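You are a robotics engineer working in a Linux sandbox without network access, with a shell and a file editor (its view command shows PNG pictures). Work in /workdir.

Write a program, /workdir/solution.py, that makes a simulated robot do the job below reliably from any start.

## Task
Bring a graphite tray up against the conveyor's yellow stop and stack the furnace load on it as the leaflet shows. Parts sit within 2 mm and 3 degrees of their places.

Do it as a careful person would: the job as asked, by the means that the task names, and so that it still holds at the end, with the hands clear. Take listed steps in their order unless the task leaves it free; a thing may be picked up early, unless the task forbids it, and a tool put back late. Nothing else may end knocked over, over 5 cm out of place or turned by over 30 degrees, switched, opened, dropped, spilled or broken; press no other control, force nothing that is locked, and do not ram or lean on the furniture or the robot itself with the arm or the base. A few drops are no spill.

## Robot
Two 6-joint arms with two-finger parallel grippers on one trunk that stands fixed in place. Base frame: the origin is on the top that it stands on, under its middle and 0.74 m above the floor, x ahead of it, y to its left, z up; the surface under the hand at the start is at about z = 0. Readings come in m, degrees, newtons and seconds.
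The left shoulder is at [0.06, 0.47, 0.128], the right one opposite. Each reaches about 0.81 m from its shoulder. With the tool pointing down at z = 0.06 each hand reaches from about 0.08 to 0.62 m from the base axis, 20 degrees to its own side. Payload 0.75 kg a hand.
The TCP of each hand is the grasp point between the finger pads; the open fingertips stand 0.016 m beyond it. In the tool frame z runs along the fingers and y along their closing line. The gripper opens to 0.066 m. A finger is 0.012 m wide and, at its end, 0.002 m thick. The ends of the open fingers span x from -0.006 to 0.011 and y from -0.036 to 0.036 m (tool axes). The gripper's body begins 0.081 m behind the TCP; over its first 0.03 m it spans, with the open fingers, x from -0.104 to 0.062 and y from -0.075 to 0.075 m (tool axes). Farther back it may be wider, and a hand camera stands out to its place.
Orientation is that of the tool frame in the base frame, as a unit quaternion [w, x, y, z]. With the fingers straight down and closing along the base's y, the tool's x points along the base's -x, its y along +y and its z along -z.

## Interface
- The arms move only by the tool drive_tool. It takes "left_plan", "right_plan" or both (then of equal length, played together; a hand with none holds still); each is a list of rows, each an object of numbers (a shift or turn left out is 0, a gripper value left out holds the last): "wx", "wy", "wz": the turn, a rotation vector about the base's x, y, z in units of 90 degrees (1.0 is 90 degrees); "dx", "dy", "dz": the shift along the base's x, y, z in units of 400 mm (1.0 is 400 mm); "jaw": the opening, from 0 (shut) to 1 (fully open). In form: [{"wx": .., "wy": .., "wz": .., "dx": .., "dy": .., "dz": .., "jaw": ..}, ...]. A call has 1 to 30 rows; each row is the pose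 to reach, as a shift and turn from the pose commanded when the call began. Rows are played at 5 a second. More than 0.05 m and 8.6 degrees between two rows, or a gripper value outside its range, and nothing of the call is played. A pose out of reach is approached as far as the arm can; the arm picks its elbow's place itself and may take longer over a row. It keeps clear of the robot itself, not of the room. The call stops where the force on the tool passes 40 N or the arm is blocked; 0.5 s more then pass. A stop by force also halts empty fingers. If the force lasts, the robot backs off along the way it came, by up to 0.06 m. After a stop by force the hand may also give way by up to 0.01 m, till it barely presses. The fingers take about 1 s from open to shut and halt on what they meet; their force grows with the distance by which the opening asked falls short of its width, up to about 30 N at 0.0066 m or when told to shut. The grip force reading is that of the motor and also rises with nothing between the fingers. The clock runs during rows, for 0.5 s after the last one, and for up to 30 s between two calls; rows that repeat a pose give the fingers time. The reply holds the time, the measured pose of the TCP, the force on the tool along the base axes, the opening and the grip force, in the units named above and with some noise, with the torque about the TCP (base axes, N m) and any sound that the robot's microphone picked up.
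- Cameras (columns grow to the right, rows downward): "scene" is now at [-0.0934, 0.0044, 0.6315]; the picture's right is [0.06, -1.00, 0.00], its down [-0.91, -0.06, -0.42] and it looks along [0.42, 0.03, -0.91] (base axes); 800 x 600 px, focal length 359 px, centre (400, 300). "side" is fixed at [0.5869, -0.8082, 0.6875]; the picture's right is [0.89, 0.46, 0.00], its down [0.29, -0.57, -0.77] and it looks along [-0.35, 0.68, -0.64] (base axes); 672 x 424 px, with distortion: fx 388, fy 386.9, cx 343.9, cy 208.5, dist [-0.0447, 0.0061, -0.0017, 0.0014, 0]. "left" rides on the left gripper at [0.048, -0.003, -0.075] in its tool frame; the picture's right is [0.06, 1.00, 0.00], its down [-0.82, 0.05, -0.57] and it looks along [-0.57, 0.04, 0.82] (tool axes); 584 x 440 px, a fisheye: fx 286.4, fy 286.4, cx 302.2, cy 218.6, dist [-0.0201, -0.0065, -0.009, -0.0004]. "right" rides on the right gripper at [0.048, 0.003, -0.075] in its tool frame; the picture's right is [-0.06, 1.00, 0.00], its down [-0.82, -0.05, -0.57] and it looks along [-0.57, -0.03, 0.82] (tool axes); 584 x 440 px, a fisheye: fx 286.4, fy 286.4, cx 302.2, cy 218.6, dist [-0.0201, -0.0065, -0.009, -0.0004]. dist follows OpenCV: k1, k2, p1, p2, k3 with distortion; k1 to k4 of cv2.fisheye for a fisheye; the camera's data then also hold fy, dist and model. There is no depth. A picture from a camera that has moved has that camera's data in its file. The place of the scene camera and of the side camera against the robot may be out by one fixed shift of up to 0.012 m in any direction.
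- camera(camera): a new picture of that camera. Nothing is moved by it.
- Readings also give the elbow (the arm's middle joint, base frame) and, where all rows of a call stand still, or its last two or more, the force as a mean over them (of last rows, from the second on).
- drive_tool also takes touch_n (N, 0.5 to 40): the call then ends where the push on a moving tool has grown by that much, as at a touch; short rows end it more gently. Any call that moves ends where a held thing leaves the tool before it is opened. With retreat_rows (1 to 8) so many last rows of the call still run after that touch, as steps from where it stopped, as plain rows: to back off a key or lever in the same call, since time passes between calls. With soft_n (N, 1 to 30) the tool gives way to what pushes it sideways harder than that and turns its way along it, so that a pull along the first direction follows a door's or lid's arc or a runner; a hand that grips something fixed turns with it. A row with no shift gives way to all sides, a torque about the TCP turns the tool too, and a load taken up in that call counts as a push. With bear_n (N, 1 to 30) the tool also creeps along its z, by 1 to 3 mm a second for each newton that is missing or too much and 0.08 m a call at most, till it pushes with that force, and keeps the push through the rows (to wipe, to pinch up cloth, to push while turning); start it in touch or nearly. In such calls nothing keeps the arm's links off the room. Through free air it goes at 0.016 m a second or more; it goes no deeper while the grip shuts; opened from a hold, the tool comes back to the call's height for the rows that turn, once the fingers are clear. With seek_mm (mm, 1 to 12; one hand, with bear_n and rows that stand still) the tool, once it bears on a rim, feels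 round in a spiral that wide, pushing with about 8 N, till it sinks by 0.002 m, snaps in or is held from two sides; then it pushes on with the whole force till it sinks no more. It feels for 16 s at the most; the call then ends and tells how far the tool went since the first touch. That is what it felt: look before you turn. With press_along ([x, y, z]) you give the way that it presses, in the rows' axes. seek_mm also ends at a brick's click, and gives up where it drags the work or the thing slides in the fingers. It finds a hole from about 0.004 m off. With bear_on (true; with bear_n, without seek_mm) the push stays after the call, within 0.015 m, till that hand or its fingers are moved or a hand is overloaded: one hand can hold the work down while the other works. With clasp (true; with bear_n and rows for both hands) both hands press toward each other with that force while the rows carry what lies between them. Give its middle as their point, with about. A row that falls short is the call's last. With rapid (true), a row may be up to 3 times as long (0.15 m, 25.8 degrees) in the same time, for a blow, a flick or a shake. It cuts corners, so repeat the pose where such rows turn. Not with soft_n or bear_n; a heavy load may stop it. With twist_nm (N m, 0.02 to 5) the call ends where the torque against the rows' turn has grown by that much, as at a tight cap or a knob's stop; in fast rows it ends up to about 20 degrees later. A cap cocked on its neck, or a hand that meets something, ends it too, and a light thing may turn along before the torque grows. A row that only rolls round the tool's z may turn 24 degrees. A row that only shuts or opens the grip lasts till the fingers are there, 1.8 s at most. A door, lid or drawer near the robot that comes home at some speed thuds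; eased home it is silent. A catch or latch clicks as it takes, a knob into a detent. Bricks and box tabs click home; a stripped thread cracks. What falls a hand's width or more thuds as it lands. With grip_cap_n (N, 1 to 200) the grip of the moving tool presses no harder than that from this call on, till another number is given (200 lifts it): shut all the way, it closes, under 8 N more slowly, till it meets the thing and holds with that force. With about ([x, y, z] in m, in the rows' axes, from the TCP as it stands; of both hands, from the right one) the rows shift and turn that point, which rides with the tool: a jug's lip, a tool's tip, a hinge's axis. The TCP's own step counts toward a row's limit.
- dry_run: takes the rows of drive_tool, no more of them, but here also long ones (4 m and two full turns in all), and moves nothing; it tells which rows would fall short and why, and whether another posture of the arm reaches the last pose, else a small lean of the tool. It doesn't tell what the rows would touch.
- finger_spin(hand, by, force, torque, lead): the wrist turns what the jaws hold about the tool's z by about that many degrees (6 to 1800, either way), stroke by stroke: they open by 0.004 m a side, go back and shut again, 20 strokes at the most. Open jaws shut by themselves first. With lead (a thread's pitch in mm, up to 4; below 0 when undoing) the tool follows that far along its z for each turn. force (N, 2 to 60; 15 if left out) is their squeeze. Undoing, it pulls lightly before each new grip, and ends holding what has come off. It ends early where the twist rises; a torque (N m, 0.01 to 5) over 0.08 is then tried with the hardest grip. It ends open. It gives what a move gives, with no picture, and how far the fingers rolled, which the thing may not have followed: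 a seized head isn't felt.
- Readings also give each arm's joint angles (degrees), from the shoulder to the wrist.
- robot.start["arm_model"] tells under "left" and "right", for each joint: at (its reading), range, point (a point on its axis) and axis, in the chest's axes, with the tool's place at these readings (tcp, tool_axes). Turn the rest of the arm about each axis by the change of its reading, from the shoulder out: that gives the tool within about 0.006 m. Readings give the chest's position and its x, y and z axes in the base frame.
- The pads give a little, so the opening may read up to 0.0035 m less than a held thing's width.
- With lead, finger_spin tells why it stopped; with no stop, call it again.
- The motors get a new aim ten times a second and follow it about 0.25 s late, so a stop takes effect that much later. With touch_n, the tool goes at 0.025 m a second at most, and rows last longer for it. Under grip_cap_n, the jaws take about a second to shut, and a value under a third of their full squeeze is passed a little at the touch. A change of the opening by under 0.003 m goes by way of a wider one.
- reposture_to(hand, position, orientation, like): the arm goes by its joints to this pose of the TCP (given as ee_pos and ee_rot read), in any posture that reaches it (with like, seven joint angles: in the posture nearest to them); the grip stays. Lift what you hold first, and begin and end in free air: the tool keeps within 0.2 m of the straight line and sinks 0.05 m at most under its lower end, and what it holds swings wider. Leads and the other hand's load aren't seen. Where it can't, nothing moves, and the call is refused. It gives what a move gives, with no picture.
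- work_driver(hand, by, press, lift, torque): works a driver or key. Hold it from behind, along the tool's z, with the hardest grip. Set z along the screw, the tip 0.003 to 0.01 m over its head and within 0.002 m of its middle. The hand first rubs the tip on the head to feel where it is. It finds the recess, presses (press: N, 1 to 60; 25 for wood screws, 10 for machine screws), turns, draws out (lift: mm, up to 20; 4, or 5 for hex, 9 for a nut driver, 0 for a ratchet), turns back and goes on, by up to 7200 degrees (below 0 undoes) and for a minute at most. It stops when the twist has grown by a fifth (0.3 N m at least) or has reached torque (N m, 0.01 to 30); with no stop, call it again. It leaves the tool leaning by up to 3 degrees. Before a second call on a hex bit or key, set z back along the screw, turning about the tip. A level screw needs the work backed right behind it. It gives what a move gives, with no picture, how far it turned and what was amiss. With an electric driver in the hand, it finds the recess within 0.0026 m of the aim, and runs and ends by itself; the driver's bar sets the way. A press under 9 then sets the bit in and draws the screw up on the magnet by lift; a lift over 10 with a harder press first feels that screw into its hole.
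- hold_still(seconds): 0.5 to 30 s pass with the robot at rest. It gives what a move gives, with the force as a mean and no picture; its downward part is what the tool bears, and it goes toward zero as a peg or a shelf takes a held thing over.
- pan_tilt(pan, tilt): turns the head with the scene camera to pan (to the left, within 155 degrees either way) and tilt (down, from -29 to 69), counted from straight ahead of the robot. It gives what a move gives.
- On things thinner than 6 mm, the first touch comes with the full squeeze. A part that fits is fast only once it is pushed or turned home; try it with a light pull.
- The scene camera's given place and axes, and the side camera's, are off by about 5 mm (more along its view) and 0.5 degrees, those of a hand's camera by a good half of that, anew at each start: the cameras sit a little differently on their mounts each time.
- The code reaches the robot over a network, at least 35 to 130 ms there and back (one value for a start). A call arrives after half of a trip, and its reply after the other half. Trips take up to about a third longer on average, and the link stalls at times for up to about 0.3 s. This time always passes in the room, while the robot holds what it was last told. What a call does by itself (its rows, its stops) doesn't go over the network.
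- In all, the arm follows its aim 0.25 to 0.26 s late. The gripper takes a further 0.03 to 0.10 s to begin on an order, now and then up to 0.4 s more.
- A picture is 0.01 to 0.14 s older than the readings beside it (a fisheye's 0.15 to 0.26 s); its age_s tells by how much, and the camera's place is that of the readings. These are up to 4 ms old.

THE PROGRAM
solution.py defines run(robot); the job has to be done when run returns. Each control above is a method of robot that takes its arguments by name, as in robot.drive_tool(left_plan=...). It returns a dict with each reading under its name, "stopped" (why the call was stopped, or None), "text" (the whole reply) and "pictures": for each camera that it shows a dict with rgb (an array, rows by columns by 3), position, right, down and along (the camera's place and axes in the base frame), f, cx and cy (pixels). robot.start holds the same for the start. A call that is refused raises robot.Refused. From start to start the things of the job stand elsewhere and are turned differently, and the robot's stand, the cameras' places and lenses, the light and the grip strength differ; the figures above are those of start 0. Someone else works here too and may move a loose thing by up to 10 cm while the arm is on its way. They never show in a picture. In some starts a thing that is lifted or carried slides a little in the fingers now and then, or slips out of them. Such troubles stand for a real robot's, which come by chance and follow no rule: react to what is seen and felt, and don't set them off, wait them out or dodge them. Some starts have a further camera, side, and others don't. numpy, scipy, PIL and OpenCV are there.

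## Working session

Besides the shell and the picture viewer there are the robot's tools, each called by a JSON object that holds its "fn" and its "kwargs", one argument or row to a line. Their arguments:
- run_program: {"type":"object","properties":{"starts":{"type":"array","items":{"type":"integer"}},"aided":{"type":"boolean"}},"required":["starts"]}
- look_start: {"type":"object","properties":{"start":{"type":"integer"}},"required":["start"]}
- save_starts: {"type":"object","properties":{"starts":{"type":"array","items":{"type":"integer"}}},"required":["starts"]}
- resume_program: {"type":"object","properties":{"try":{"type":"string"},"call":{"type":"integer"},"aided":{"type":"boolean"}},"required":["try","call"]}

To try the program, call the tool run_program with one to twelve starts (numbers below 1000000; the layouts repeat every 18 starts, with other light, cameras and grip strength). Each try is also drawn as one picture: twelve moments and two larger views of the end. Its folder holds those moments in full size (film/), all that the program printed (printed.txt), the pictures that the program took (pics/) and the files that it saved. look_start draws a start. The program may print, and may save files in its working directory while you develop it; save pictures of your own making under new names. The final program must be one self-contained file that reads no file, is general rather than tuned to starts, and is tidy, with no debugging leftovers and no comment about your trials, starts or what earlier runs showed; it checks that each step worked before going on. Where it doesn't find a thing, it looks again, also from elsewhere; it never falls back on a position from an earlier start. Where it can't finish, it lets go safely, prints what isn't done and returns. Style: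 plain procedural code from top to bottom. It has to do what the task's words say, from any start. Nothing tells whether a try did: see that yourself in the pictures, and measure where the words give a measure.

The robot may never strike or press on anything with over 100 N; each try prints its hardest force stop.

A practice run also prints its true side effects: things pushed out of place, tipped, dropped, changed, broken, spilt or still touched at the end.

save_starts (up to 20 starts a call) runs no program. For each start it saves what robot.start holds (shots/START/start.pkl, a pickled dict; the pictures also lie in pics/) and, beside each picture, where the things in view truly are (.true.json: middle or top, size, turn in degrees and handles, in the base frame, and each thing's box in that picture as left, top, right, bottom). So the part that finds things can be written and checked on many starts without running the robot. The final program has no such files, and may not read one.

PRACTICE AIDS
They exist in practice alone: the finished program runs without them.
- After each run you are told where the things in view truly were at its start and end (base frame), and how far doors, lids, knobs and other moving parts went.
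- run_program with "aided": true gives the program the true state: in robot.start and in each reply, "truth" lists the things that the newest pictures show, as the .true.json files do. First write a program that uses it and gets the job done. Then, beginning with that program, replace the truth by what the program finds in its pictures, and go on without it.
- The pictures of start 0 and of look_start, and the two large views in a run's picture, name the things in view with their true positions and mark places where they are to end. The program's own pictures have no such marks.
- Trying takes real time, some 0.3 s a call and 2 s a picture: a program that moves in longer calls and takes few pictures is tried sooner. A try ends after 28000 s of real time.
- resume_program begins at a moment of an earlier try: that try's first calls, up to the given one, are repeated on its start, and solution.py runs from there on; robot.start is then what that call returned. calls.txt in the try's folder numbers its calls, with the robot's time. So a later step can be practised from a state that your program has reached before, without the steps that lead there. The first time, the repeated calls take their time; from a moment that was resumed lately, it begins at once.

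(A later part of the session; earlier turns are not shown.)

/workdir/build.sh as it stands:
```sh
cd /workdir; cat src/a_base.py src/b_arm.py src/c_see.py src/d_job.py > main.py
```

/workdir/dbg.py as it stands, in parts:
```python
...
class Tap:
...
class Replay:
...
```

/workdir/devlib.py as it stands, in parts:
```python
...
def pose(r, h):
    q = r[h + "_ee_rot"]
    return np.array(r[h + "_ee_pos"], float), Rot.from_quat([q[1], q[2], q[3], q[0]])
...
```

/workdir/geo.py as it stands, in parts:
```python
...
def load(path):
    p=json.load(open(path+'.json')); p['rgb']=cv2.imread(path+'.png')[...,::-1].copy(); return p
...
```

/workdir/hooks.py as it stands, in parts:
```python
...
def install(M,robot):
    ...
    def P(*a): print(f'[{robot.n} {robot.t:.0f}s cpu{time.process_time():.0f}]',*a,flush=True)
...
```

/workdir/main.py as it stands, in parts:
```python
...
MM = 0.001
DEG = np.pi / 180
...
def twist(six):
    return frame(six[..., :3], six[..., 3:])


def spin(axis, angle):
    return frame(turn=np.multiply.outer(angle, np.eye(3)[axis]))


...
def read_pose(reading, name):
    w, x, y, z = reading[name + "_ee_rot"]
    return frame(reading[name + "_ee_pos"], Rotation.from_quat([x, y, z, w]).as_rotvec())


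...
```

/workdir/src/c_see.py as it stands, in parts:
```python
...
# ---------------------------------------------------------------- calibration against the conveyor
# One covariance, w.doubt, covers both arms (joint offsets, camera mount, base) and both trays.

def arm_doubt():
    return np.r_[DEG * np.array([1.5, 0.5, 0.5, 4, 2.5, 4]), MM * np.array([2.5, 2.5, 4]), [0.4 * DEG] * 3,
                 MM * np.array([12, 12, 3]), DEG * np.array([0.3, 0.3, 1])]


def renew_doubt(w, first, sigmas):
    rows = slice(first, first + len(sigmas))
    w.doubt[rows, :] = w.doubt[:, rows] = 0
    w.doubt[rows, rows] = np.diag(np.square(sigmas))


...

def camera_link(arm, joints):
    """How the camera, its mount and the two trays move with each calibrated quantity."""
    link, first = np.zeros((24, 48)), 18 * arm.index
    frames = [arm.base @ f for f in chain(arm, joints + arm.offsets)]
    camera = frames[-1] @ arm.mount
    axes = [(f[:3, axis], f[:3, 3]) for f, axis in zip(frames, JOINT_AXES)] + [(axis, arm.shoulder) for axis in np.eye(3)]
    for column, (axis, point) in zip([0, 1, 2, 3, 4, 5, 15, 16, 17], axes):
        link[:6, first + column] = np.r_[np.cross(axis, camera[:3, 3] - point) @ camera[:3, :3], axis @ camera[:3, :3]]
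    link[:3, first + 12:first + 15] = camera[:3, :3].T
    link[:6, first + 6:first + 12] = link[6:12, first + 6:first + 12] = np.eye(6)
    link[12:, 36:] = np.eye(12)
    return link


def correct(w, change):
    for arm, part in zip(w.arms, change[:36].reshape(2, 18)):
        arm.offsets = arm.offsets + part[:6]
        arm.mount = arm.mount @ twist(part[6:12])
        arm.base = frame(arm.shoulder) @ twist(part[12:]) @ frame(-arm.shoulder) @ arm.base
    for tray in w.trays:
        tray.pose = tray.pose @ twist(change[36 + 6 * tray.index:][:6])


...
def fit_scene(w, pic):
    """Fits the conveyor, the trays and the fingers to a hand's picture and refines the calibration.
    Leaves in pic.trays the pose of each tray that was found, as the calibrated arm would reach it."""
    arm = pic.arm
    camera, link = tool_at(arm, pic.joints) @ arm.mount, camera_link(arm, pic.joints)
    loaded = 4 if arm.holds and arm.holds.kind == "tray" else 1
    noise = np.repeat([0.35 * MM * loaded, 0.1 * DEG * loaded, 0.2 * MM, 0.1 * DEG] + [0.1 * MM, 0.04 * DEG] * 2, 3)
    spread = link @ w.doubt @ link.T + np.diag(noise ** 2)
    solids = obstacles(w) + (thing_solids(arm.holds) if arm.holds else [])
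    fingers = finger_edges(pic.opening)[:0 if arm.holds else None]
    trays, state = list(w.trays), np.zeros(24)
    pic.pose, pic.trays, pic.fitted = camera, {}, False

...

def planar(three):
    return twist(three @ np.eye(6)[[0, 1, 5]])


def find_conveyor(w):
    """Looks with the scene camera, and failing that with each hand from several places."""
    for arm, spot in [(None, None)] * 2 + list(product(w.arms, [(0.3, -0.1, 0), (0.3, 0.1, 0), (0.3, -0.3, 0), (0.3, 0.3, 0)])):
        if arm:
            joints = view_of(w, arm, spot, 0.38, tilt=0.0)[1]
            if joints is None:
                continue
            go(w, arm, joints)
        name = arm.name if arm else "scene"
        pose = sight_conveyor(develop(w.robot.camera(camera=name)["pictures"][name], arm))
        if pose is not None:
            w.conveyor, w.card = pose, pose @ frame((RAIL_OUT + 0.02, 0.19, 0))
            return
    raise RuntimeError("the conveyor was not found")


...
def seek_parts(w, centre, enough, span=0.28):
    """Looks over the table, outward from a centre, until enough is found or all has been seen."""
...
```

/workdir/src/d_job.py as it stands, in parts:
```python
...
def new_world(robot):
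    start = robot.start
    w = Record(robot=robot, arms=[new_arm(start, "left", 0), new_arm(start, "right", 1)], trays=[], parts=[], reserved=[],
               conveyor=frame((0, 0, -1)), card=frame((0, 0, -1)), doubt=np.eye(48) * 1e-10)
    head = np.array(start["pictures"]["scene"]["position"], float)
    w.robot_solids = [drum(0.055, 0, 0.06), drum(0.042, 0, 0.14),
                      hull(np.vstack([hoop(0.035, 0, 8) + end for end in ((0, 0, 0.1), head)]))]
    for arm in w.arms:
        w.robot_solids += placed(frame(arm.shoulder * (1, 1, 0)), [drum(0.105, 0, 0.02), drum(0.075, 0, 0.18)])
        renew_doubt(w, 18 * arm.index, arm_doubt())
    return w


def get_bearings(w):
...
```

```bash
cd /workdir; python - <<'EOF'
import re
def sub(f,a,b,n=1):
    s=open(f).read(); assert a in s,(f,a); open(f,'w').write(s.replace(a,b) if n==0 else s.replace(a,b,n))
f='src/c_see.py'
sub(f,'# One covariance, w.doubt, covers both arms (joint offsets, camera mount, base) and both trays.','# One covariance, w.doubt, covers both arms (joint offsets, camera mount and base: 18 numbers each),\n# both trays (6 each) and the conveyor\'s place on the table (3).')
sub(f,'MM * np.array([12, 12, 3]), DEG * np.array([0.3, 0.3, 1])]','MM * np.array([4, 4, 3]), DEG * np.array([0.3, 0.3, 0.3])]')
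sub(f,'''def camera_link(arm, joints):
    """How the camera, its mount and the two trays move with each calibrated quantity."""
    link, first = np.zeros((24, 48)), 18 * arm.index''','''def camera_link(w, arm, joints):
    """How the camera, its mount and the two trays move against the conveyor with each calibrated number."""
    link, first = np.zeros((24, 51)), 18 * arm.index''')
sub(f,'''    for column, (axis, point) in zip([0, 1, 2, 3, 4, 5, 15, 16, 17], axes):
        link[:6, first + column] =''','''    axes.append((-w.conveyor[:3, 2], w.conveyor[:3, 3]))
    for column, (axis, point) in zip([first + i for i in (0, 1, 2, 3, 4, 5, 15, 16, 17)] + [50], axes):
        link[:6, column] =''')
sub(f,'''    link[12:, 36:] = np.eye(12)
''','''    link[12:, 36:48] = np.eye(12)
    link[:3, 48:50] = -camera[:3, :3].T @ w.conveyor[:3, :2]
''')
sub(f,'''    for tray in w.trays:
        tray.pose = tray.pose @ twist(change[36 + 6 * tray.index:][:6])
''','''    shift = w.conveyor @ planar(change[48:]) @ inv(w.conveyor)
    w.conveyor = shift @ w.conveyor
    for tray in w.trays:
        tray.pose = shift @ tray.pose @ twist(change[36 + 6 * tray.index:][:6])
''')
sub(f,'camera_link(arm, pic.joints)','camera_link(w, arm, pic.joints)')
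sub(f,'''0.19, 0))
            return''','''0.19, 0))
            renew_doubt(w, 48, [15 * MM, 15 * MM, 2 * DEG])
            return''')
sub(f,'''def planar(three):
    return twist(three @ np.eye(6)[[0, 1, 5]])


''','')
sub('src/a_base.py','def spin(','''def planar(three):
    return twist(three @ np.eye(6)[[0, 1, 5]])


def spin(''')
sub('src/d_job.py','np.eye(48)','np.eye(51)')
EOF
cat > ed.py <<'EOF'
def sub(f,a,b,n=1):
    f='/workdir/src/'+f if '/' not in f else f
    s=open(f).read(); assert a in s,(f,a); assert n==0 or s.count(a)==n,(s.count(a),a); open(f,'w').write(s.replace(a,b))
EOF
sh build.sh
cat > exp1.py <<'EOF'
def job(M,robot):
    w=M.new_world(robot)
    M.get_bearings(w)
    M.P('conv',w.conveyor[:3,3]*1000)
    M.seek_parts(w,w.conveyor[:3,3]+(0,-.1,0),lambda:len(w.parts)>=16)
    for p in sorted(w.parts,key=lambda p:(p.kind,p.pose[0,3])): M.P(p.kind,p.pose[:3,3]*1000,round(p.span,2))
    return w
EOF
cat > mk.sh <<'EOF'
# usage: mk.sh experiment.py  -> solution.py that runs a frozen copy of main.py with logging
cd /workdir; sh build.sh; n=$(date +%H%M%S); mkdir -p frozen/$n; cp main.py hooks.py dbg.py frozen/$n/; cp $1 frozen/$n/exp.py
cat > solution.py <<EOT
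import os; os.environ['OMP_NUM_THREADS']='1'; os.environ['OPENBLAS_NUM_THREADS']='1'
import sys, traceback; sys.path.insert(0,'/workdir/frozen/$n')
import main, hooks, dbg, exp, cv2
cv2.setNumThreads(1)
def run(robot):
    r=dbg.Tap(robot); out=sys.stdout; sys.stdout=open('log.txt','w'); hooks.install(main,r)
    try: exp.job(main,r)
    except Exception: traceback.print_exc(file=sys.stdout)
    sys.stdout.close(); sys.stdout=out
    print(''.join(l[:150] for l in open('log.txt').readlines()[-2:]))
EOT
EOF
sh mk.sh exp1.py; cat > replay.py <<'EOF'
import os; os.environ['OMP_NUM_THREADS']='1'; os.environ['OPENBLAS_NUM_THREADS']='1'
import sys, importlib; sys.path.insert(0,'/workdir')
import main, hooks, dbg
r=dbg.Replay(sys.argv[1]); hooks.install(main,r)
try: importlib.import_module(sys.argv[2]).job(main,r)
except dbg.End as e: print('END',e)
EOF
cat > tmp/t2.py <<'EOF'
import sys; sys.path.insert(0,'.')
import pickle, main, hooks, exp1, numpy as np
from scipy.spatial.transform import Rotation as R
class Fake:
    Refused=KeyError; n=0; t=0
    def __init__(s):
        s.start=pickle.load(open('shots/0/start.pkl','rb')); s.r=dict(s.start)
    def reposture_to(s,**k): return dict(s.r)
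    def camera(s,camera): return s.start
    def drive_tool(s,**k):
        for h in ('left','right'):
            if h+'_plan' in k:
                r=k[h+'_plan'][-1]; s.t+=.2*len(k[h+'_plan'])+.5; s.n+=1; T=main.read_pose(s.r,h)
                s.r[h+'_ee_pos']=T[:3,3]+.4*np.array([r['dx'],r['dy'],r['dz']])
                q=(R.from_rotvec(np.array([r['wx'],r['wy'],r['wz']])*np.pi/2)*R.from_matrix(T[:3,:3])).as_quat(); s.r[h+'_ee_rot']=q[[3,0,1,2]]
        return dict(s.r)
f=Fake(); hooks.install(main,f); exp1.job(main,f)
EOF
OMP_NUM_THREADS=1 python tmp/t2.py 2>&1 | cut -c1-170 | tail -40
```

```text
[5 20s cpu1] travel left [323.32  41.89 171.23] q [-56. -53.  53.  -6.  85.  52.] miss [ 0.2  -0.55  0.35 -0.15 -0.2   0.15]
[5 20s cpu1] scene 5 left False match [0.18 0.62] [287  77] {}
[6 24s cpu1] travel left [306.36 198.99 216.99] q [-43. -64.  64. -10. 110. -27.] miss [ 0.2  -0.55  0.35 -0.15  0.2  -0.15]
[6 24s cpu1] scene 6 left False match [0.21 0.33] [309  77] {}
[7 28s cpu2] travel left [298.86 422.52 215.53] q [-21. -95. 100.  12.  94.  54.] miss [ 0.2  -0.55  0.35  0.15 -0.2   0.15]
[7 28s cpu2] scene 7 left False match [0.25 0.56] [222  78] {}
[7 28s cpu2] scene 3 left False match [0.15 0.37] [147  77] {}
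[7 28s cpu2] scene 4 left False match [0.4  0.56] [341  78] {}
[7 28s cpu2] scene 5 left False match [0.18 0.62] [287  77] {}
[7 28s cpu2] scene 6 left False match [0.21 0.33] [309  77] {}
[7 28s cpu2] scene 7 left False match [0.25 0.56] [222  78] {}
[8 32s cpu2] travel left [247.91  68.71 262.51] q [-65. -67.  57.   0.  93.  -1.] miss [-0.2   0.55 -0.35 -0.15 -0.2  -0.15]
[8 32s cpu3] scene 8 left False match [0.21 0.56] [362  78] {}
[9 35s cpu3] travel left [322.94  45.69 213.96] q [-58. -48.  37.   0. 101.  50.] miss [ 0.2   0.55 -0.35 -0.15  0.2   0.15]
[9 35s cpu3] scene 9 left False match [0.17 0.56] [311  78] {}
[10 39s cpu3] travel left [252.04  32.38 213.96] q [-66. -54.  46.  -0.  97. -34.] miss [-0.2  -0.55  0.35  0.15 -0.2  -0.15]
[10 39s cpu3] scene 10 left False match [0.26 0.56] [356  78] {}
[11 42s cpu3] travel left [301.55 225.67 256.87] q [-51. -68.  63.  10. 116.  27.] miss [ 0.2  -0.55  0.35  0.15  0.2   0.15]
[11 42s cpu3] scene 11 left False match [0.25 0.48] [299  78] {}
[12 48s cpu3] travel left [311.98 416.22 256.87] q [  1. -90.  88. -17. 106. -51.] miss [ 0.2  -0.55  0.35 -0.15 -0.2  -0.15]
[12 48s cpu3] scene 12 left False match [0.18 0.41] [163  77] {}
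[12 48s cpu4] scene 8 left False match [0.21 0.56] [362  78] {}
[12 48s cpu4] scene 9 left False match [0.17 0.56] [311  78] {}
[12 48s cpu4] scene 10 left False match [0.26 0.56] [356  78] {}
[12 48s cpu4] scene 11 left False match [0.25 0.48] [299  78] {}
[12 48s cpu4] scene 12 left False match [0.18 0.41] [163  77] {}
Traceback (most recent call last):
  File "/workdir/tmp/t2.py", line 17, in <module>
    f=Fake(); hooks.install(main,f); exp1.job(main,f)
                                     ~~~~~~~~^^^^^^^^
  File "/workdir/exp1.py", line 3, in job
    M.get_bearings(w)
    ~~~~~~~~~~~~~~^^^
  File "/workdir/main.py", line 1104, in get_bearings
    pics = calibrate(w, left, [(0.04, 0.28, 0, -7), (0.06, 0.21, 50, -7), (0.08, 0.21, -40, 7), (0.3, 0.24, 30, -22), (0.5, 0.24, -60, -15)])
  File "/workdir/hooks.py", line 9, in g
    r=f(*a,**k); after(r,*a,**k); return r
  File "/workdir/main.py", line 966, in calibrate
    raise RuntimeError(f"the {arm.name} arm could not be calibrated")
RuntimeError: the left arm could not be calibrated
```

{"fn": "run_program", "kwargs": {
  "starts": [1,2,5,13],
  "aided": true
}}

```text
start 1: the program ran to its end; ended at 92 s after 40 calls; force stops 0; side effects: none; picture: runs/007_start1/film.png
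truly, at the start (base frame, m): pocketed graphite tray middle [0.301, 0.131, 0.06], turned -90.0 degrees; pocketed graphite tray middle [0.3, 0.398, 0.06], turned -91.0 degrees; thick iron ring middle [0.111, -0.181, 0.007], turned -156.0 degrees; flanged iron bush middle [0.407, -0.139, 0.011], turned -103.0 degrees; thick iron ring middle [0.227, -0.298, 0.007], turned 14.0 degrees; flanged iron bush middle [0.553, -0.199, 0.011], turned -36.0 degrees; thick iron ring middle [0.164, -0.341, 0.007], turned 158.0 degrees; flanged iron bush middle [0.141, -0.079, 0.011], turned 13.0 degrees; thick iron ring middle [0.339, -0.176, 0.007], turned -91.0 degrees; flanged iron bush middle [0.43, -0.28, 0.011], turned 25.0 degrees; thick iron ring middle [0.251, -0.242, 0.007], turned -174.0 degrees; flanged iron bush middle [0.42, -0.014, 0.011], turned -117.0 degrees; thick iron ring middle [0.322, -0.251, 0.007], turned -130.0 degrees; flanged iron bush middle [0.174, -0.401, 0.011], turned -168.0 degrees; ceramic post middle [0.378, -0.302, 0.02], turned 89.0 degrees; ceramic post middle [0.323, -0.437, 0.02], turned 31.0 degrees
truly, at the end (base frame, m): pocketed graphite tray middle [0.301, 0.131, 0.06], turned -90.0 degrees; pocketed graphite tray middle [0.3, 0.398, 0.06], turned -91.0 degrees; thick iron ring middle [0.111, -0.181, 0.007], turned -156.0 degrees; flanged iron bush middle [0.407, -0.139, 0.011], turned -103.0 degrees; thick iron ring middle [0.227, -0.298, 0.007], turned 14.0 degrees; flanged iron bush middle [0.553, -0.199, 0.011], turned -36.0 degrees; thick iron ring middle [0.164, -0.341, 0.007], turned 158.0 degrees; flanged iron bush middle [0.141, -0.079, 0.011], turned 13.0 degrees; thick iron ring middle [0.339, -0.176, 0.007], turned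 -91.0 degrees; flanged iron bush middle [0.43, -0.28, 0.011], turned 25.0 degrees; thick iron ring middle [0.251, -0.242, 0.007], turned -174.0 degrees; flanged iron bush middle [0.42, -0.014, 0.011], turned -117.0 degrees; thick iron ring middle [0.322, -0.251, 0.007], turned -130.0 degrees; flanged iron bush middle [0.174, -0.401, 0.011], turned -168.0 degrees; ceramic post middle [0.378, -0.302, 0.02], turned 89.0 degrees; ceramic post middle [0.323, -0.437, 0.02], turned 31.0 degrees
[40 92s cpu11] ring [ 324.   -249.49   -2.57] 0.29
[40 92s cpu11] ring [ 340.2  -173.61   -2.5 ] 0.3

start 2: the program ran to its end; ended at 7 s after 3 calls; force stops 0; side effects: none; picture: runs/007_start2/film.png
truly, at the start (base frame, m): pocketed graphite tray middle [0.3, 0.115, 0.06], turned -89.0 degrees; pocketed graphite tray middle [0.3, 0.398, 0.06], turned -91.0 degrees; thick iron ring middle [0.164, -0.165, 0.007], turned -174.0 degrees; flanged iron bush middle [0.571, -0.225, 0.011], turned -143.0 degrees; thick iron ring middle [0.127, -0.242, 0.007], turned -179.0 degrees; flanged iron bush middle [0.292, -0.408, 0.011], turned 163.0 degrees; thick iron ring middle [0.26, -0.287, 0.007], turned -168.0 degrees; flanged iron bush middle [0.521, -0.304, 0.011], turned 30.0 degrees; thick iron ring middle [0.387, -0.189, 0.007], turned -68.0 degrees; flanged iron bush middle [0.349, -0.49, 0.011], turned -112.0 degrees; thick iron ring middle [0.295, -0.159, 0.007], turned -37.0 degrees; flanged iron bush middle [0.548, -0.125, 0.011], turned -28.0 degrees; thick iron ring middle [0.466, -0.341, 0.007], turned 75.0 degrees; flanged iron bush middle [0.094, -0.145, 0.011], turned 109.0 degrees; ceramic post middle [0.245, -0.129, 0.02], turned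 -69.0 degrees; ceramic post middle [0.392, -0.138, 0.02], turned 55.0 degrees
truly, at the end (base frame, m): pocketed graphite tray middle [0.3, 0.115, 0.06], turned -89.0 degrees; pocketed graphite tray middle [0.3, 0.398, 0.06], turned -91.0 degrees; thick iron ring middle [0.164, -0.165, 0.007], turned -174.0 degrees; flanged iron bush middle [0.571, -0.225, 0.011], turned -143.0 degrees; thick iron ring middle [0.127, -0.242, 0.007], turned -179.0 degrees; flanged iron bush middle [0.292, -0.408, 0.011], turned 163.0 degrees; thick iron ring middle [0.26, -0.287, 0.007], turned -168.0 degrees; flanged iron bush middle [0.521, -0.304, 0.011], turned 30.0 degrees; thick iron ring middle [0.387, -0.189, 0.007], turned -68.0 degrees; flanged iron bush middle [0.349, -0.49, 0.011], turned -112.0 degrees; thick iron ring middle [0.295, -0.159, 0.007], turned -37.0 degrees; flanged iron bush middle [0.548, -0.125, 0.011], turned -28.0 degrees; thick iron ring middle [0.466, -0.341, 0.007], turned 75.0 degrees; flanged iron bush middle [0.094, -0.145, 0.011], turned 109.0 degrees; ceramic post middle [0.245, -0.129, 0.02], turned -69.0 degrees; ceramic post middle [0.392, -0.138, 0.02], turned 55.0 degrees
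    raise RuntimeError(f"the {arm.name} arm has no clear way")
RuntimeError: the right arm has no clear way

start 5: the program ran to its end; ended at 121 s after 51 calls; force stops 0; side effects: none; picture: runs/007_start5/film.png
truly, at the start (base frame, m): pocketed graphite tray middle [0.3, 0.065, 0.06], turned -89.0 degrees; pocketed graphite tray middle [0.3, 0.348, 0.06], turned -91.0 degrees; thick iron ring middle [0.135, -0.171, 0.007], turned -69.0 degrees; flanged iron bush middle [0.414, -0.27, 0.011], turned 44.0 degrees; thick iron ring middle [0.168, -0.284, 0.007], turned -144.0 degrees; flanged iron bush middle [0.551, -0.516, 0.011], turned 25.0 degrees; thick iron ring middle [0.133, -0.347, 0.007], turned -61.0 degrees; flanged iron bush middle [0.438, -0.382, 0.011], turned 80.0 degrees; thick iron ring middle [0.259, -0.202, 0.007], turned -161.0 degrees; flanged iron bush middle [0.433, 0.05, 0.011], turned 90.0 degrees; thick iron ring middle [0.302, -0.267, 0.007], turned 154.0 degrees; flanged iron bush middle [0.1, -0.049, 0.011], turned 160.0 degrees; thick iron ring middle [0.298, -0.388, 0.007], turned 29.0 degrees; flanged iron bush middle [0.202, -0.355, 0.011], turned 108.0 degrees; ceramic post middle [0.233, -0.536, 0.02], turned -36.0 degrees; ceramic post middle [0.309, -0.471, 0.02], turned -60.0 degrees
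truly, at the end (base frame, m): pocketed graphite tray middle [0.3, 0.065, 0.06], turned -89.0 degrees; pocketed graphite tray middle [0.3, 0.348, 0.06], turned -91.0 degrees; thick iron ring middle [0.135, -0.171, 0.007], turned -69.0 degrees; flanged iron bush middle [0.414, -0.27, 0.011], turned 44.0 degrees; thick iron ring middle [0.168, -0.284, 0.007], turned -144.0 degrees; flanged iron bush middle [0.551, -0.516, 0.011], turned 25.0 degrees; thick iron ring middle [0.133, -0.347, 0.007], turned -61.0 degrees; flanged iron bush middle [0.438, -0.382, 0.011], turned 80.0 degrees; thick iron ring middle [0.259, -0.202, 0.007], turned -161.0 degrees; flanged iron bush middle [0.433, 0.05, 0.011], turned 90.0 degrees; thick iron ring middle [0.302, -0.267, 0.007], turned 154.0 degrees; flanged iron bush middle [0.1, -0.049, 0.011], turned 160.0 degrees; thick iron ring middle [0.298, -0.388, 0.007], turned 29.0 degrees; flanged iron bush middle [0.202, -0.355, 0.011], turned 108.0 degrees; ceramic post middle [0.233, -0.536, 0.02], turned -36.0 degrees; ceramic post middle [0.309, -0.471, 0.02], turned -60.0 degrees
    raise RuntimeError(f"the {arm.name} arm has no clear way")
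RuntimeError: the left arm has no clear way

start 13: the program ran to its end; ended at 72 s after 32 calls; force stops 0; side effects: none; picture: runs/007_start13/film.png
truly, at the start (base frame, m): pocketed graphite tray middle [0.3, 0.115, 0.06], turned -89.0 degrees; pocketed graphite tray middle [0.3, 0.398, 0.06], turned -91.0 degrees; thick iron ring middle [0.098, 0.011, 0.007], turned 66.0 degrees; flanged iron bush middle [0.182, -0.166, 0.011], turned 0.0 degrees; thick iron ring middle [0.158, -0.308, 0.007], turned 51.0 degrees; flanged iron bush middle [0.302, -0.438, 0.011], turned 173.0 degrees; thick iron ring middle [0.236, -0.226, 0.007], turned -15.0 degrees; flanged iron bush middle [0.344, -0.493, 0.011], turned 47.0 degrees; thick iron ring middle [0.398, -0.24, 0.007], turned 49.0 degrees; flanged iron bush middle [0.422, 0.1, 0.011], turned -72.0 degrees; thick iron ring middle [0.239, -0.283, 0.007], turned -175.0 degrees; flanged iron bush middle [0.129, -0.23, 0.011], turned 64.0 degrees; thick iron ring middle [0.399, -0.3, 0.007], turned 150.0 degrees; flanged iron bush middle [0.213, -0.482, 0.011], turned -157.0 degrees; ceramic post middle [0.433, -0.492, 0.02], turned 47.0 degrees; ceramic post middle [0.522, -0.384, 0.02], turned -4.0 degrees
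truly, at the end (base frame, m): pocketed graphite tray middle [0.3, 0.115, 0.06], turned -89.0 degrees; pocketed graphite tray middle [0.3, 0.398, 0.06], turned -91.0 degrees; thick iron ring middle [0.098, 0.011, 0.007], turned 66.0 degrees; flanged iron bush middle [0.182, -0.166, 0.011], turned 0.0 degrees; thick iron ring middle [0.158, -0.308, 0.007], turned 51.0 degrees; flanged iron bush middle [0.302, -0.438, 0.011], turned 173.0 degrees; thick iron ring middle [0.236, -0.226, 0.007], turned -15.0 degrees; flanged iron bush middle [0.344, -0.493, 0.011], turned 47.0 degrees; thick iron ring middle [0.398, -0.24, 0.007], turned 49.0 degrees; flanged iron bush middle [0.422, 0.1, 0.011], turned -72.0 degrees; thick iron ring middle [0.239, -0.283, 0.007], turned -175.0 degrees; flanged iron bush middle [0.129, -0.23, 0.011], turned 64.0 degrees; thick iron ring middle [0.399, -0.3, 0.007], turned 150.0 degrees; flanged iron bush middle [0.213, -0.482, 0.011], turned -157.0 degrees; ceramic post middle [0.433, -0.492, 0.02], turned 47.0 degrees; ceramic post middle [0.522, -0.384, 0.02], turned -4.0 degrees
    raise RuntimeError(f"the {arm.name} arm has no clear way")
RuntimeError: the right arm has no clear way
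```

```bash
cd /workdir; ls; wc -l src/*.py; cat src/a_base.py
```

```text
__pycache__
build.sh
dbg.py
devlib.py
ed.py
exp1.py
frozen
geo.py
hooks.py
kin.py
main.py
mk.sh
mont.py
pics
replay.py
runs
shots
solution.py
src
start0
tmp
vis.py
  317 src/a_base.py
  255 src/b_arm.py
  511 src/c_see.py
   26 src/d_job.py
 1109 total
"""Brings a graphite tray up against the conveyor's stop and stacks the furnace load on it.

The load, as the leaflet shows it: six rings in the tray's pockets, four posts in its corner
seats, the second tray on the posts, and six bushes in that tray's pockets.

Both arms are calibrated against the conveyor from their own pictures. Things are located by
fitting models of their edges to those pictures, and every grip and path is checked against a
model of the room. Lengths are in metres and angles in radians; a pose is a 4 x 4 matrix.
"""
from itertools import product
from types import SimpleNamespace as Record

import cv2
import numpy as np
from numpy.linalg import inv, norm
from scipy.spatial import ConvexHull
from scipy.spatial.transform import Rotation

MM = 0.001
DEG = np.pi / 180

# The conveyor. Origin: on the table under the middle of the stop's inner face; y along the belt.
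BELT_TOP, BELT_END = 46 * MM, 637 * MM
RAIL_IN, RAIL_OUT, RAIL_TOP, RAIL_START = 88.7 * MM, 105.8 * MM, 55.3 * MM, -29.4 * MM
STOP_HALF, STOP_BACK, STOP_TOP = 88.1 * MM, -23.7 * MM, 67.4 * MM

# A tray. Origin: the middle of its top face; y along its length.
TRAY_X, TRAY_Y, TRAY_THICK = 85 * MM, 122.5 * MM, 7 * MM
HANDLE_X, HANDLE_Y, HANDLE_TOP = 6.6 * MM, 34.5 * MM, 19.2 * MM
POCKETS = [(x * MM, y * MM) for y in (58, 0, -58) for x in (48, -48)]
SEATS = [(x * MM, y * MM) for y in (104, -104) for x in (66, -66)]
POCKET_RADIUS, SEAT_RADIUS, HOLE_RADIUS, RECESS = 15.75 * MM, 10.6 * MM, 5.7 * MM, 2.6 * MM

# The parts. Origin: the middle of the bottom face. Steps are (radius, bottom, top); `tips` is
# the height of the fingertips in a grip, and `width` the size that they grip.
SHAPES = {
    "ring": Record(steps=MM * np.array([(15, 0, 14)]), bore=9 * MM, tips=6 * MM, width=30 * MM, count=6),
    "post": Record(steps=MM * np.array([(10, 0, 33), (5, 33, 36)]), bore=0, tips=19 * MM, width=20 * MM, count=4),
    "bush": Record(steps=MM * np.array([(15, 0, 4), (10, 4, 22)]), bore=6 * MM, tips=10 * MM, width=20 * MM, count=6),
}
TALLEST_PART = 41 * MM

# The leaflet, a card that leans back. Origin: the middle of its bottom edge; y along that edge.
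CARD_HALF, CARD_TOP, CARD_LEAN = 210 * MM, 262 * MM, 0.55

# The hand and the arm. Joints: swing, shoulder, elbow, forearm roll, wrist pitch, tool roll.
FULL_OPENING, TIP_X, TIP_Z = 66 * MM, 2 * MM, 16 * MM
JOINT_AXES = (2, 1, 1, 0, 1, 0)
JOINT_LOW = DEG * np.array([-150, -178, 18, -120, 15, -168])
JOINT_HIGH = DEG * np.array([150, -11, 163, 120, 121, 168])
JOINT_SLACK = DEG * np.array([0.2, 0.55, 0.35, 0.15, 0.2, 0.15])
JOINT_LEAD = DEG * np.array([1.0, 1.4, 1.8, 1.5, 1.8, 1.5])

GREY, YELLOW, GREEN, BLUE, UNSEEN = range(5)


# ---------------------------------------------------------------- poses and solids

def frame(position=(0, 0, 0), turn=(0, 0, 0)):
    """The pose (or poses) with this position and rotation vector."""
    position, turn = np.broadcast_arrays(np.asarray(position, float), np.asarray(turn, float))
    pose = np.zeros(position.shape[:-1] + (4, 4))
    pose[..., :3, :3] = Rotation.from_rotvec(turn.reshape(-1, 3).copy()).as_matrix().reshape(turn.shape + (3,))
    pose[..., :3, 3] = position
    pose[..., 3, 3] = 1
    return pose


def twist(six):
    return frame(six[..., :3], six[..., 3:])


def planar(three):
    return twist(three @ np.eye(6)[[0, 1, 5]])


def spin(axis, angle):
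    return frame(turn=np.multiply.outer(angle, np.eye(3)[axis]))


def turn_of(pose):
    return Rotation.from_matrix(pose[..., :3, :3]).as_rotvec()


def lean_of(pose):
    return np.arccos(np.clip(pose[2, 2], -1, 1))


def carry(pose, points):
    """The points, given in the pose's own frame, in its parent frame."""
    points = np.asarray(points, float)
    if points.ndim == 1:
        return pose[..., :3, :3] @ points + pose[..., :3, 3]
    return points @ np.swapaxes(pose[..., :3, :3], -1, -2) + pose[..., None, :3, 3]


def raised(pose, height):
    return frame((0, 0, height)) @ pose


def box(x0, x1, y0, y1, z0, z1):
    """A solid is a list of planes, each with its outward normal."""
    return np.array([[-1, 0, 0, x0], [1, 0, 0, -x1], [0, -1, 0, y0], [0, 1, 0, -y1], [0, 0, -1, z0], [0, 0, 1, -z1]], float)


def drum(radius, z0, z1, sides=12):
    a = np.arange(sides) * 2 * np.pi / sides
    return np.vstack([np.c_[np.cos(a), np.sin(a), 0 * a, 0 * a - radius], [0, 0, -1, z0], [0, 0, 1, -z1]])


def hull(points):
    return np.unique(np.round(ConvexHull(points).equations, 7), axis=0)


def placed(pose, solids):
    back = inv(pose)
    return [solid @ back for solid in solids]


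def distance(points, solids):
    """A lower bound on each point's distance from the nearest solid; negative inside."""
    flat = np.asarray(points, np.float32).reshape(-1, 3).T
    least = np.full(flat.shape[1], 1, np.float32)
    for solid in solids:
        solid = solid.astype(np.float32)
        least = np.minimum(least, (solid[:, :3] @ flat + solid[:, 3:]).max(0))
    return least.reshape(np.shape(points)[:-1])


def cast(eye, rays, solids, grow=0.0):
    """For each ray from the eye: how many of its lengths to the first solid, and which that is."""
    depth, which = np.full(len(rays), np.inf), np.full(len(rays), -1)
    for index, solid in enumerate(solids):
        height = (solid[:, :3] @ eye + solid[:, 3] - grow)[:, None]
        rate = solid[:, :3] @ rays.T + 1e-15
        meets = -height / rate
        enter = np.where(rate < 0, meets, 0).max(0)
        first = (enter < np.where(rate > 0, meets, np.inf).min(0)) & (enter < depth)
        depth[first], which[first] = enter[first], index
    return depth, which


def hidden(eye, points, solids, grow=0.0):
    return cast(eye, points - eye, solids, grow)[0] < 1


def grid(*axes):
    return np.stack(np.meshgrid(*axes, indexing="ij"), -1).reshape(-1, len(axes)).astype(float)


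def hoop(radius, z, count):
    a = np.arange(count) * 2 * np.pi / count
    return np.c_[radius * np.cos(a), radius * np.sin(a), 0 * a + z]


# ---------------------------------------------------------------- models of the things

def line(a, b, count):
    """An edge is a list of short pieces: start, end, whether it is a dark line, and its weight."""
    points = np.linspace(a, b, count + 1)
    return np.c_[points[:-1], points[1:], np.zeros(count), np.ones(count)]


def circle(centre, radius, count=40, dark=False):
    points = hoop(radius / np.cos(np.pi / count), 0, count) + centre
    return np.c_[points, np.roll(points, -1, 0), np.full(count, dark), np.ones(count)]


def rectangle(x0, x1, y0, y1, z, counts):
    corners = [(x0, y0, z), (x1, y0, z), (x1, y1, z), (x0, y1, z)]
    return np.vstack([line(corners[i], corners[(i + 1) % 4], counts[i % 2]) for i in range(4)])


def middles(edges):
    return (edges[:, :3] + edges[:, 3:6]) / 2


def weighted(edges, weight):
    return np.c_[edges[:, :7], edges[:, 7] * weight]


def facing(edges, eye):
    """For an anticlockwise outline: the sine of the angle at which its outer wall is seen."""
    outward, view = np.cross(edges[:, 3:6] - edges[:, :3], (0, 0, 1)), eye - middles(edges)
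    return (outward * view).sum(1) / norm(outward, axis=1) / norm(view, axis=1)


def wall_angle(edges, eye, height):
    """The angle that the outer wall of this height takes up at the eye."""
    return facing(edges, eye) * height / norm(eye - middles(edges), axis=1)


def conveyor_edges(eye):
    foot = line((TRAY_X, 0, BELT_TOP), (-TRAY_X, 0, BELT_TOP), 50)
    return np.vstack([rectangle(-RAIL_OUT, -RAIL_IN, RAIL_START, BELT_END, RAIL_TOP, (4, 150)),
                      rectangle(RAIL_IN, RAIL_OUT, RAIL_START, BELT_END, RAIL_TOP, (4, 150)),
                      rectangle(-STOP_HALF, STOP_HALF, STOP_BACK, 0, STOP_TOP, (50, 6)),
                      weighted(foot, facing(foot, eye) > 0.05)])


def conveyor_solids():
    """The stop, the two rails, the belt and the motor."""
    return [box(-STOP_HALF, STOP_HALF, STOP_BACK, 0, 0, STOP_TOP),
            box(-RAIL_OUT, -RAIL_IN, RAIL_START, BELT_END, 0, RAIL_TOP),
            box(RAIL_IN, RAIL_OUT, RAIL_START, BELT_END, 0, RAIL_TOP),
            box(-RAIL_IN, RAIL_IN, 0, BELT_END, 0, BELT_TOP),
            box(RAIL_OUT, 0.16, 0.45, BELT_END, 0, 0.06)]


def tray_edges(eye):
    """A wall too thin to be resolved shows as one dark line, a thicker one as two edges."""
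    thin, edges = 0.6 * DEG, []
    for (x, y), radius in [(xy, POCKET_RADIUS) for xy in POCKETS] + [(xy, SEAT_RADIUS) for xy in SEATS]:
        middle = circle((x, y, -RECESS / 2), radius, dark=True)
        wall = -wall_angle(middle, eye, RECESS) / thin
        edges += [weighted(middle, (wall > 0.1) & (wall < 1)),
                  weighted(circle((x, y, 0), radius), (wall >= 1) + 0.3 * (wall < -0.1)),
                  weighted(circle((x, y, -RECESS), radius), wall >= 1)]
    for x, y in SEATS:
        if norm(eye[:2] - (x, y)) < eye[2]:
            top = circle((x, y, -RECESS), HOLE_RADIUS, 24)
            edges += [weighted(top, facing(top, eye) > 0.15),
                      weighted(circle((x, y, -TRAY_THICK), HOLE_RADIUS, 24), facing(top, eye) < -0.2)]
    for side in (-1, 1):
        top, foot = (line((side * 0.08, side * TRAY_Y, z), (-side * 0.08, side * TRAY_Y, z), 50) for z in (0, -TRAY_THICK))
        wall = wall_angle(top, eye, TRAY_THICK) / thin
        edges += [weighted(top, (wall < 0) | (wall > 1)), weighted(foot, wall > 1)]
    top, foot = (rectangle(-HANDLE_X, HANDLE_X, -HANDLE_Y, HANDLE_Y, z, (4, 20)) for z in (HANDLE_TOP, 0))
    seen = facing(top, eye)
    return np.vstack(edges + [weighted(top, (seen > 0.1) + 0.3 * (seen < 0)), weighted(foot, seen > 0.1)])


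def tray_solids():
    return [box(-TRAY_X, TRAY_X, -TRAY_Y, TRAY_Y, -TRAY_THICK, -RECESS),
            box(-HANDLE_X, HANDLE_X, -HANDLE_Y, HANDLE_Y, 0, HANDLE_TOP)]


def part_edges(kind, eye):
    shape, edges = SHAPES[kind], []
    for radius, bottom, top in shape.steps:
        edges += [circle((0, 0, z), radius, int(radius / 0.35 / MM)) for z in (bottom, top)]
        if norm(eye[:2]) > radius:
            for side in (-1, 1):
                a = np.arctan2(eye[1], eye[0]) + side * np.arccos(radius / norm(eye[:2]))
                x, y = radius * np.cos(a), radius * np.sin(a)
                edges.append(line((x, y, bottom), (x, y, top), int((top - bottom) / 2 / MM)))
    if shape.bore:
        edges.append(circle((0, 0, shape.steps[-1, 2]), shape.bore, int(shape.bore / 0.35 / MM)))
    edges = np.vstack(edges)
    return edges[~hidden(eye, middles(edges), [drum(*step, 32) for step in shape.steps], -0.15 * MM)]


def part_solids(kind):
    pin = [drum(3 * MM, 0, TALLEST_PART, 6)] if kind == "post" else []
    return [drum(*step) for step in SHAPES[kind].steps] + pin


def card_solid():
    return hull([(x, y, z) for x, z in ((0, 0), (CARD_LEAN * CARD_TOP, CARD_TOP), (0.2, 0)) for y in (-CARD_HALF, CARD_HALF)])


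def finger_corners(opening, side, back):
    """The four corners of a finger's section, this far back from its tip."""
    front, rear = 5.8 * MM + 0.19 * back, -2.4 * MM - 0.36 * back
    inner, outer = opening / 2 + 0.1 * back, opening / 2 + 2 * MM + 0.43 * back
    return np.array([(x, side * y, TIP_Z - back) for x in (front, rear) for y in (inner, outer)])


def knuckle_corners(opening, side):
    outline = ((-28, -55), (-24, -40), (18, -38), (25, -41), (28, -49), (25, -57), (17, -80), (-20, -85))
    return np.array([(x * MM, side * (opening / 2 + y * MM), z * MM) for x, z in outline for y in (6, 28)])


def finger_edges(opening):
    edges = []
    for side in (-1, 1):
        tip, root = finger_corners(opening, side, 0), finger_corners(opening, side, 25 * MM)
        edges += [line(tip[0], tip[2], 8), line(tip[1], root[1], 16), line(tip[2], root[2], 16)]
    return np.vstack(edges)


def finger_solids(opening):
    fingers = [np.vstack([finger_corners(opening, side, back) for back in (0, 56 * MM)]) for side in (-1, 1)]
    knuckles = [knuckle_corners(opening, side) for side in (-1, 1)]
    return [hull(points) for points in fingers + knuckles] + [box(-0.104, 0.02, -0.075, 0.075, -0.12, -0.075)]


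def hand_points(opening):
    """Points all over the fingers, the camera, the gripper's body and the wrist."""
    fingers = [finger_corners(opening, side, back) for side in (-1, 1) for back in np.arange(0, 56, 5) * MM]
    knuckles = [knuckle_corners(opening, side) for side in (-1, 1)]
    camera = grid((0.033, 0.064), (-0.016, 0.016), (-0.09, -0.062))
    under = grid(np.linspace(-0.104, 0.062, 11), np.linspace(-0.075, 0.075, 10), [-0.081])
    upper = grid((-0.11, -0.02, 0.062), (-0.075, 0, 0.075), [-0.14])
    return np.vstack(fingers + knuckles + [camera, under, upper, hoop(0.05, -0.19, 8), hoop(0.05, -0.24, 8)])


def thing_points(kind):
    if kind == "tray":
        return middles(rectangle(-TRAY_X, TRAY_X, -TRAY_Y, TRAY_Y, -TRAY_THICK, (12, 16)))
    return np.vstack([hoop(radius, z, 12) for radius, bottom, top in SHAPES[kind].steps for z in (bottom, top)])


def thing_solids(thing):
    return placed(thing.pose, tray_solids() if thing.kind == "tray" else part_solids(thing.kind))


def room_solids(w):
    """What stands fixed: the conveyor first, then the leaflet and the robot's own post and feet."""
    return placed(w.conveyor, conveyor_solids()) + placed(w.card, [card_solid()]) + w.robot_solids


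def obstacles(w, but=None):
    things = [thing for thing in w.trays + w.parts if thing is not but and not thing.held]
    return room_solids(w) + [solid for thing in things for solid in thing_solids(thing)] + w.reserved
```

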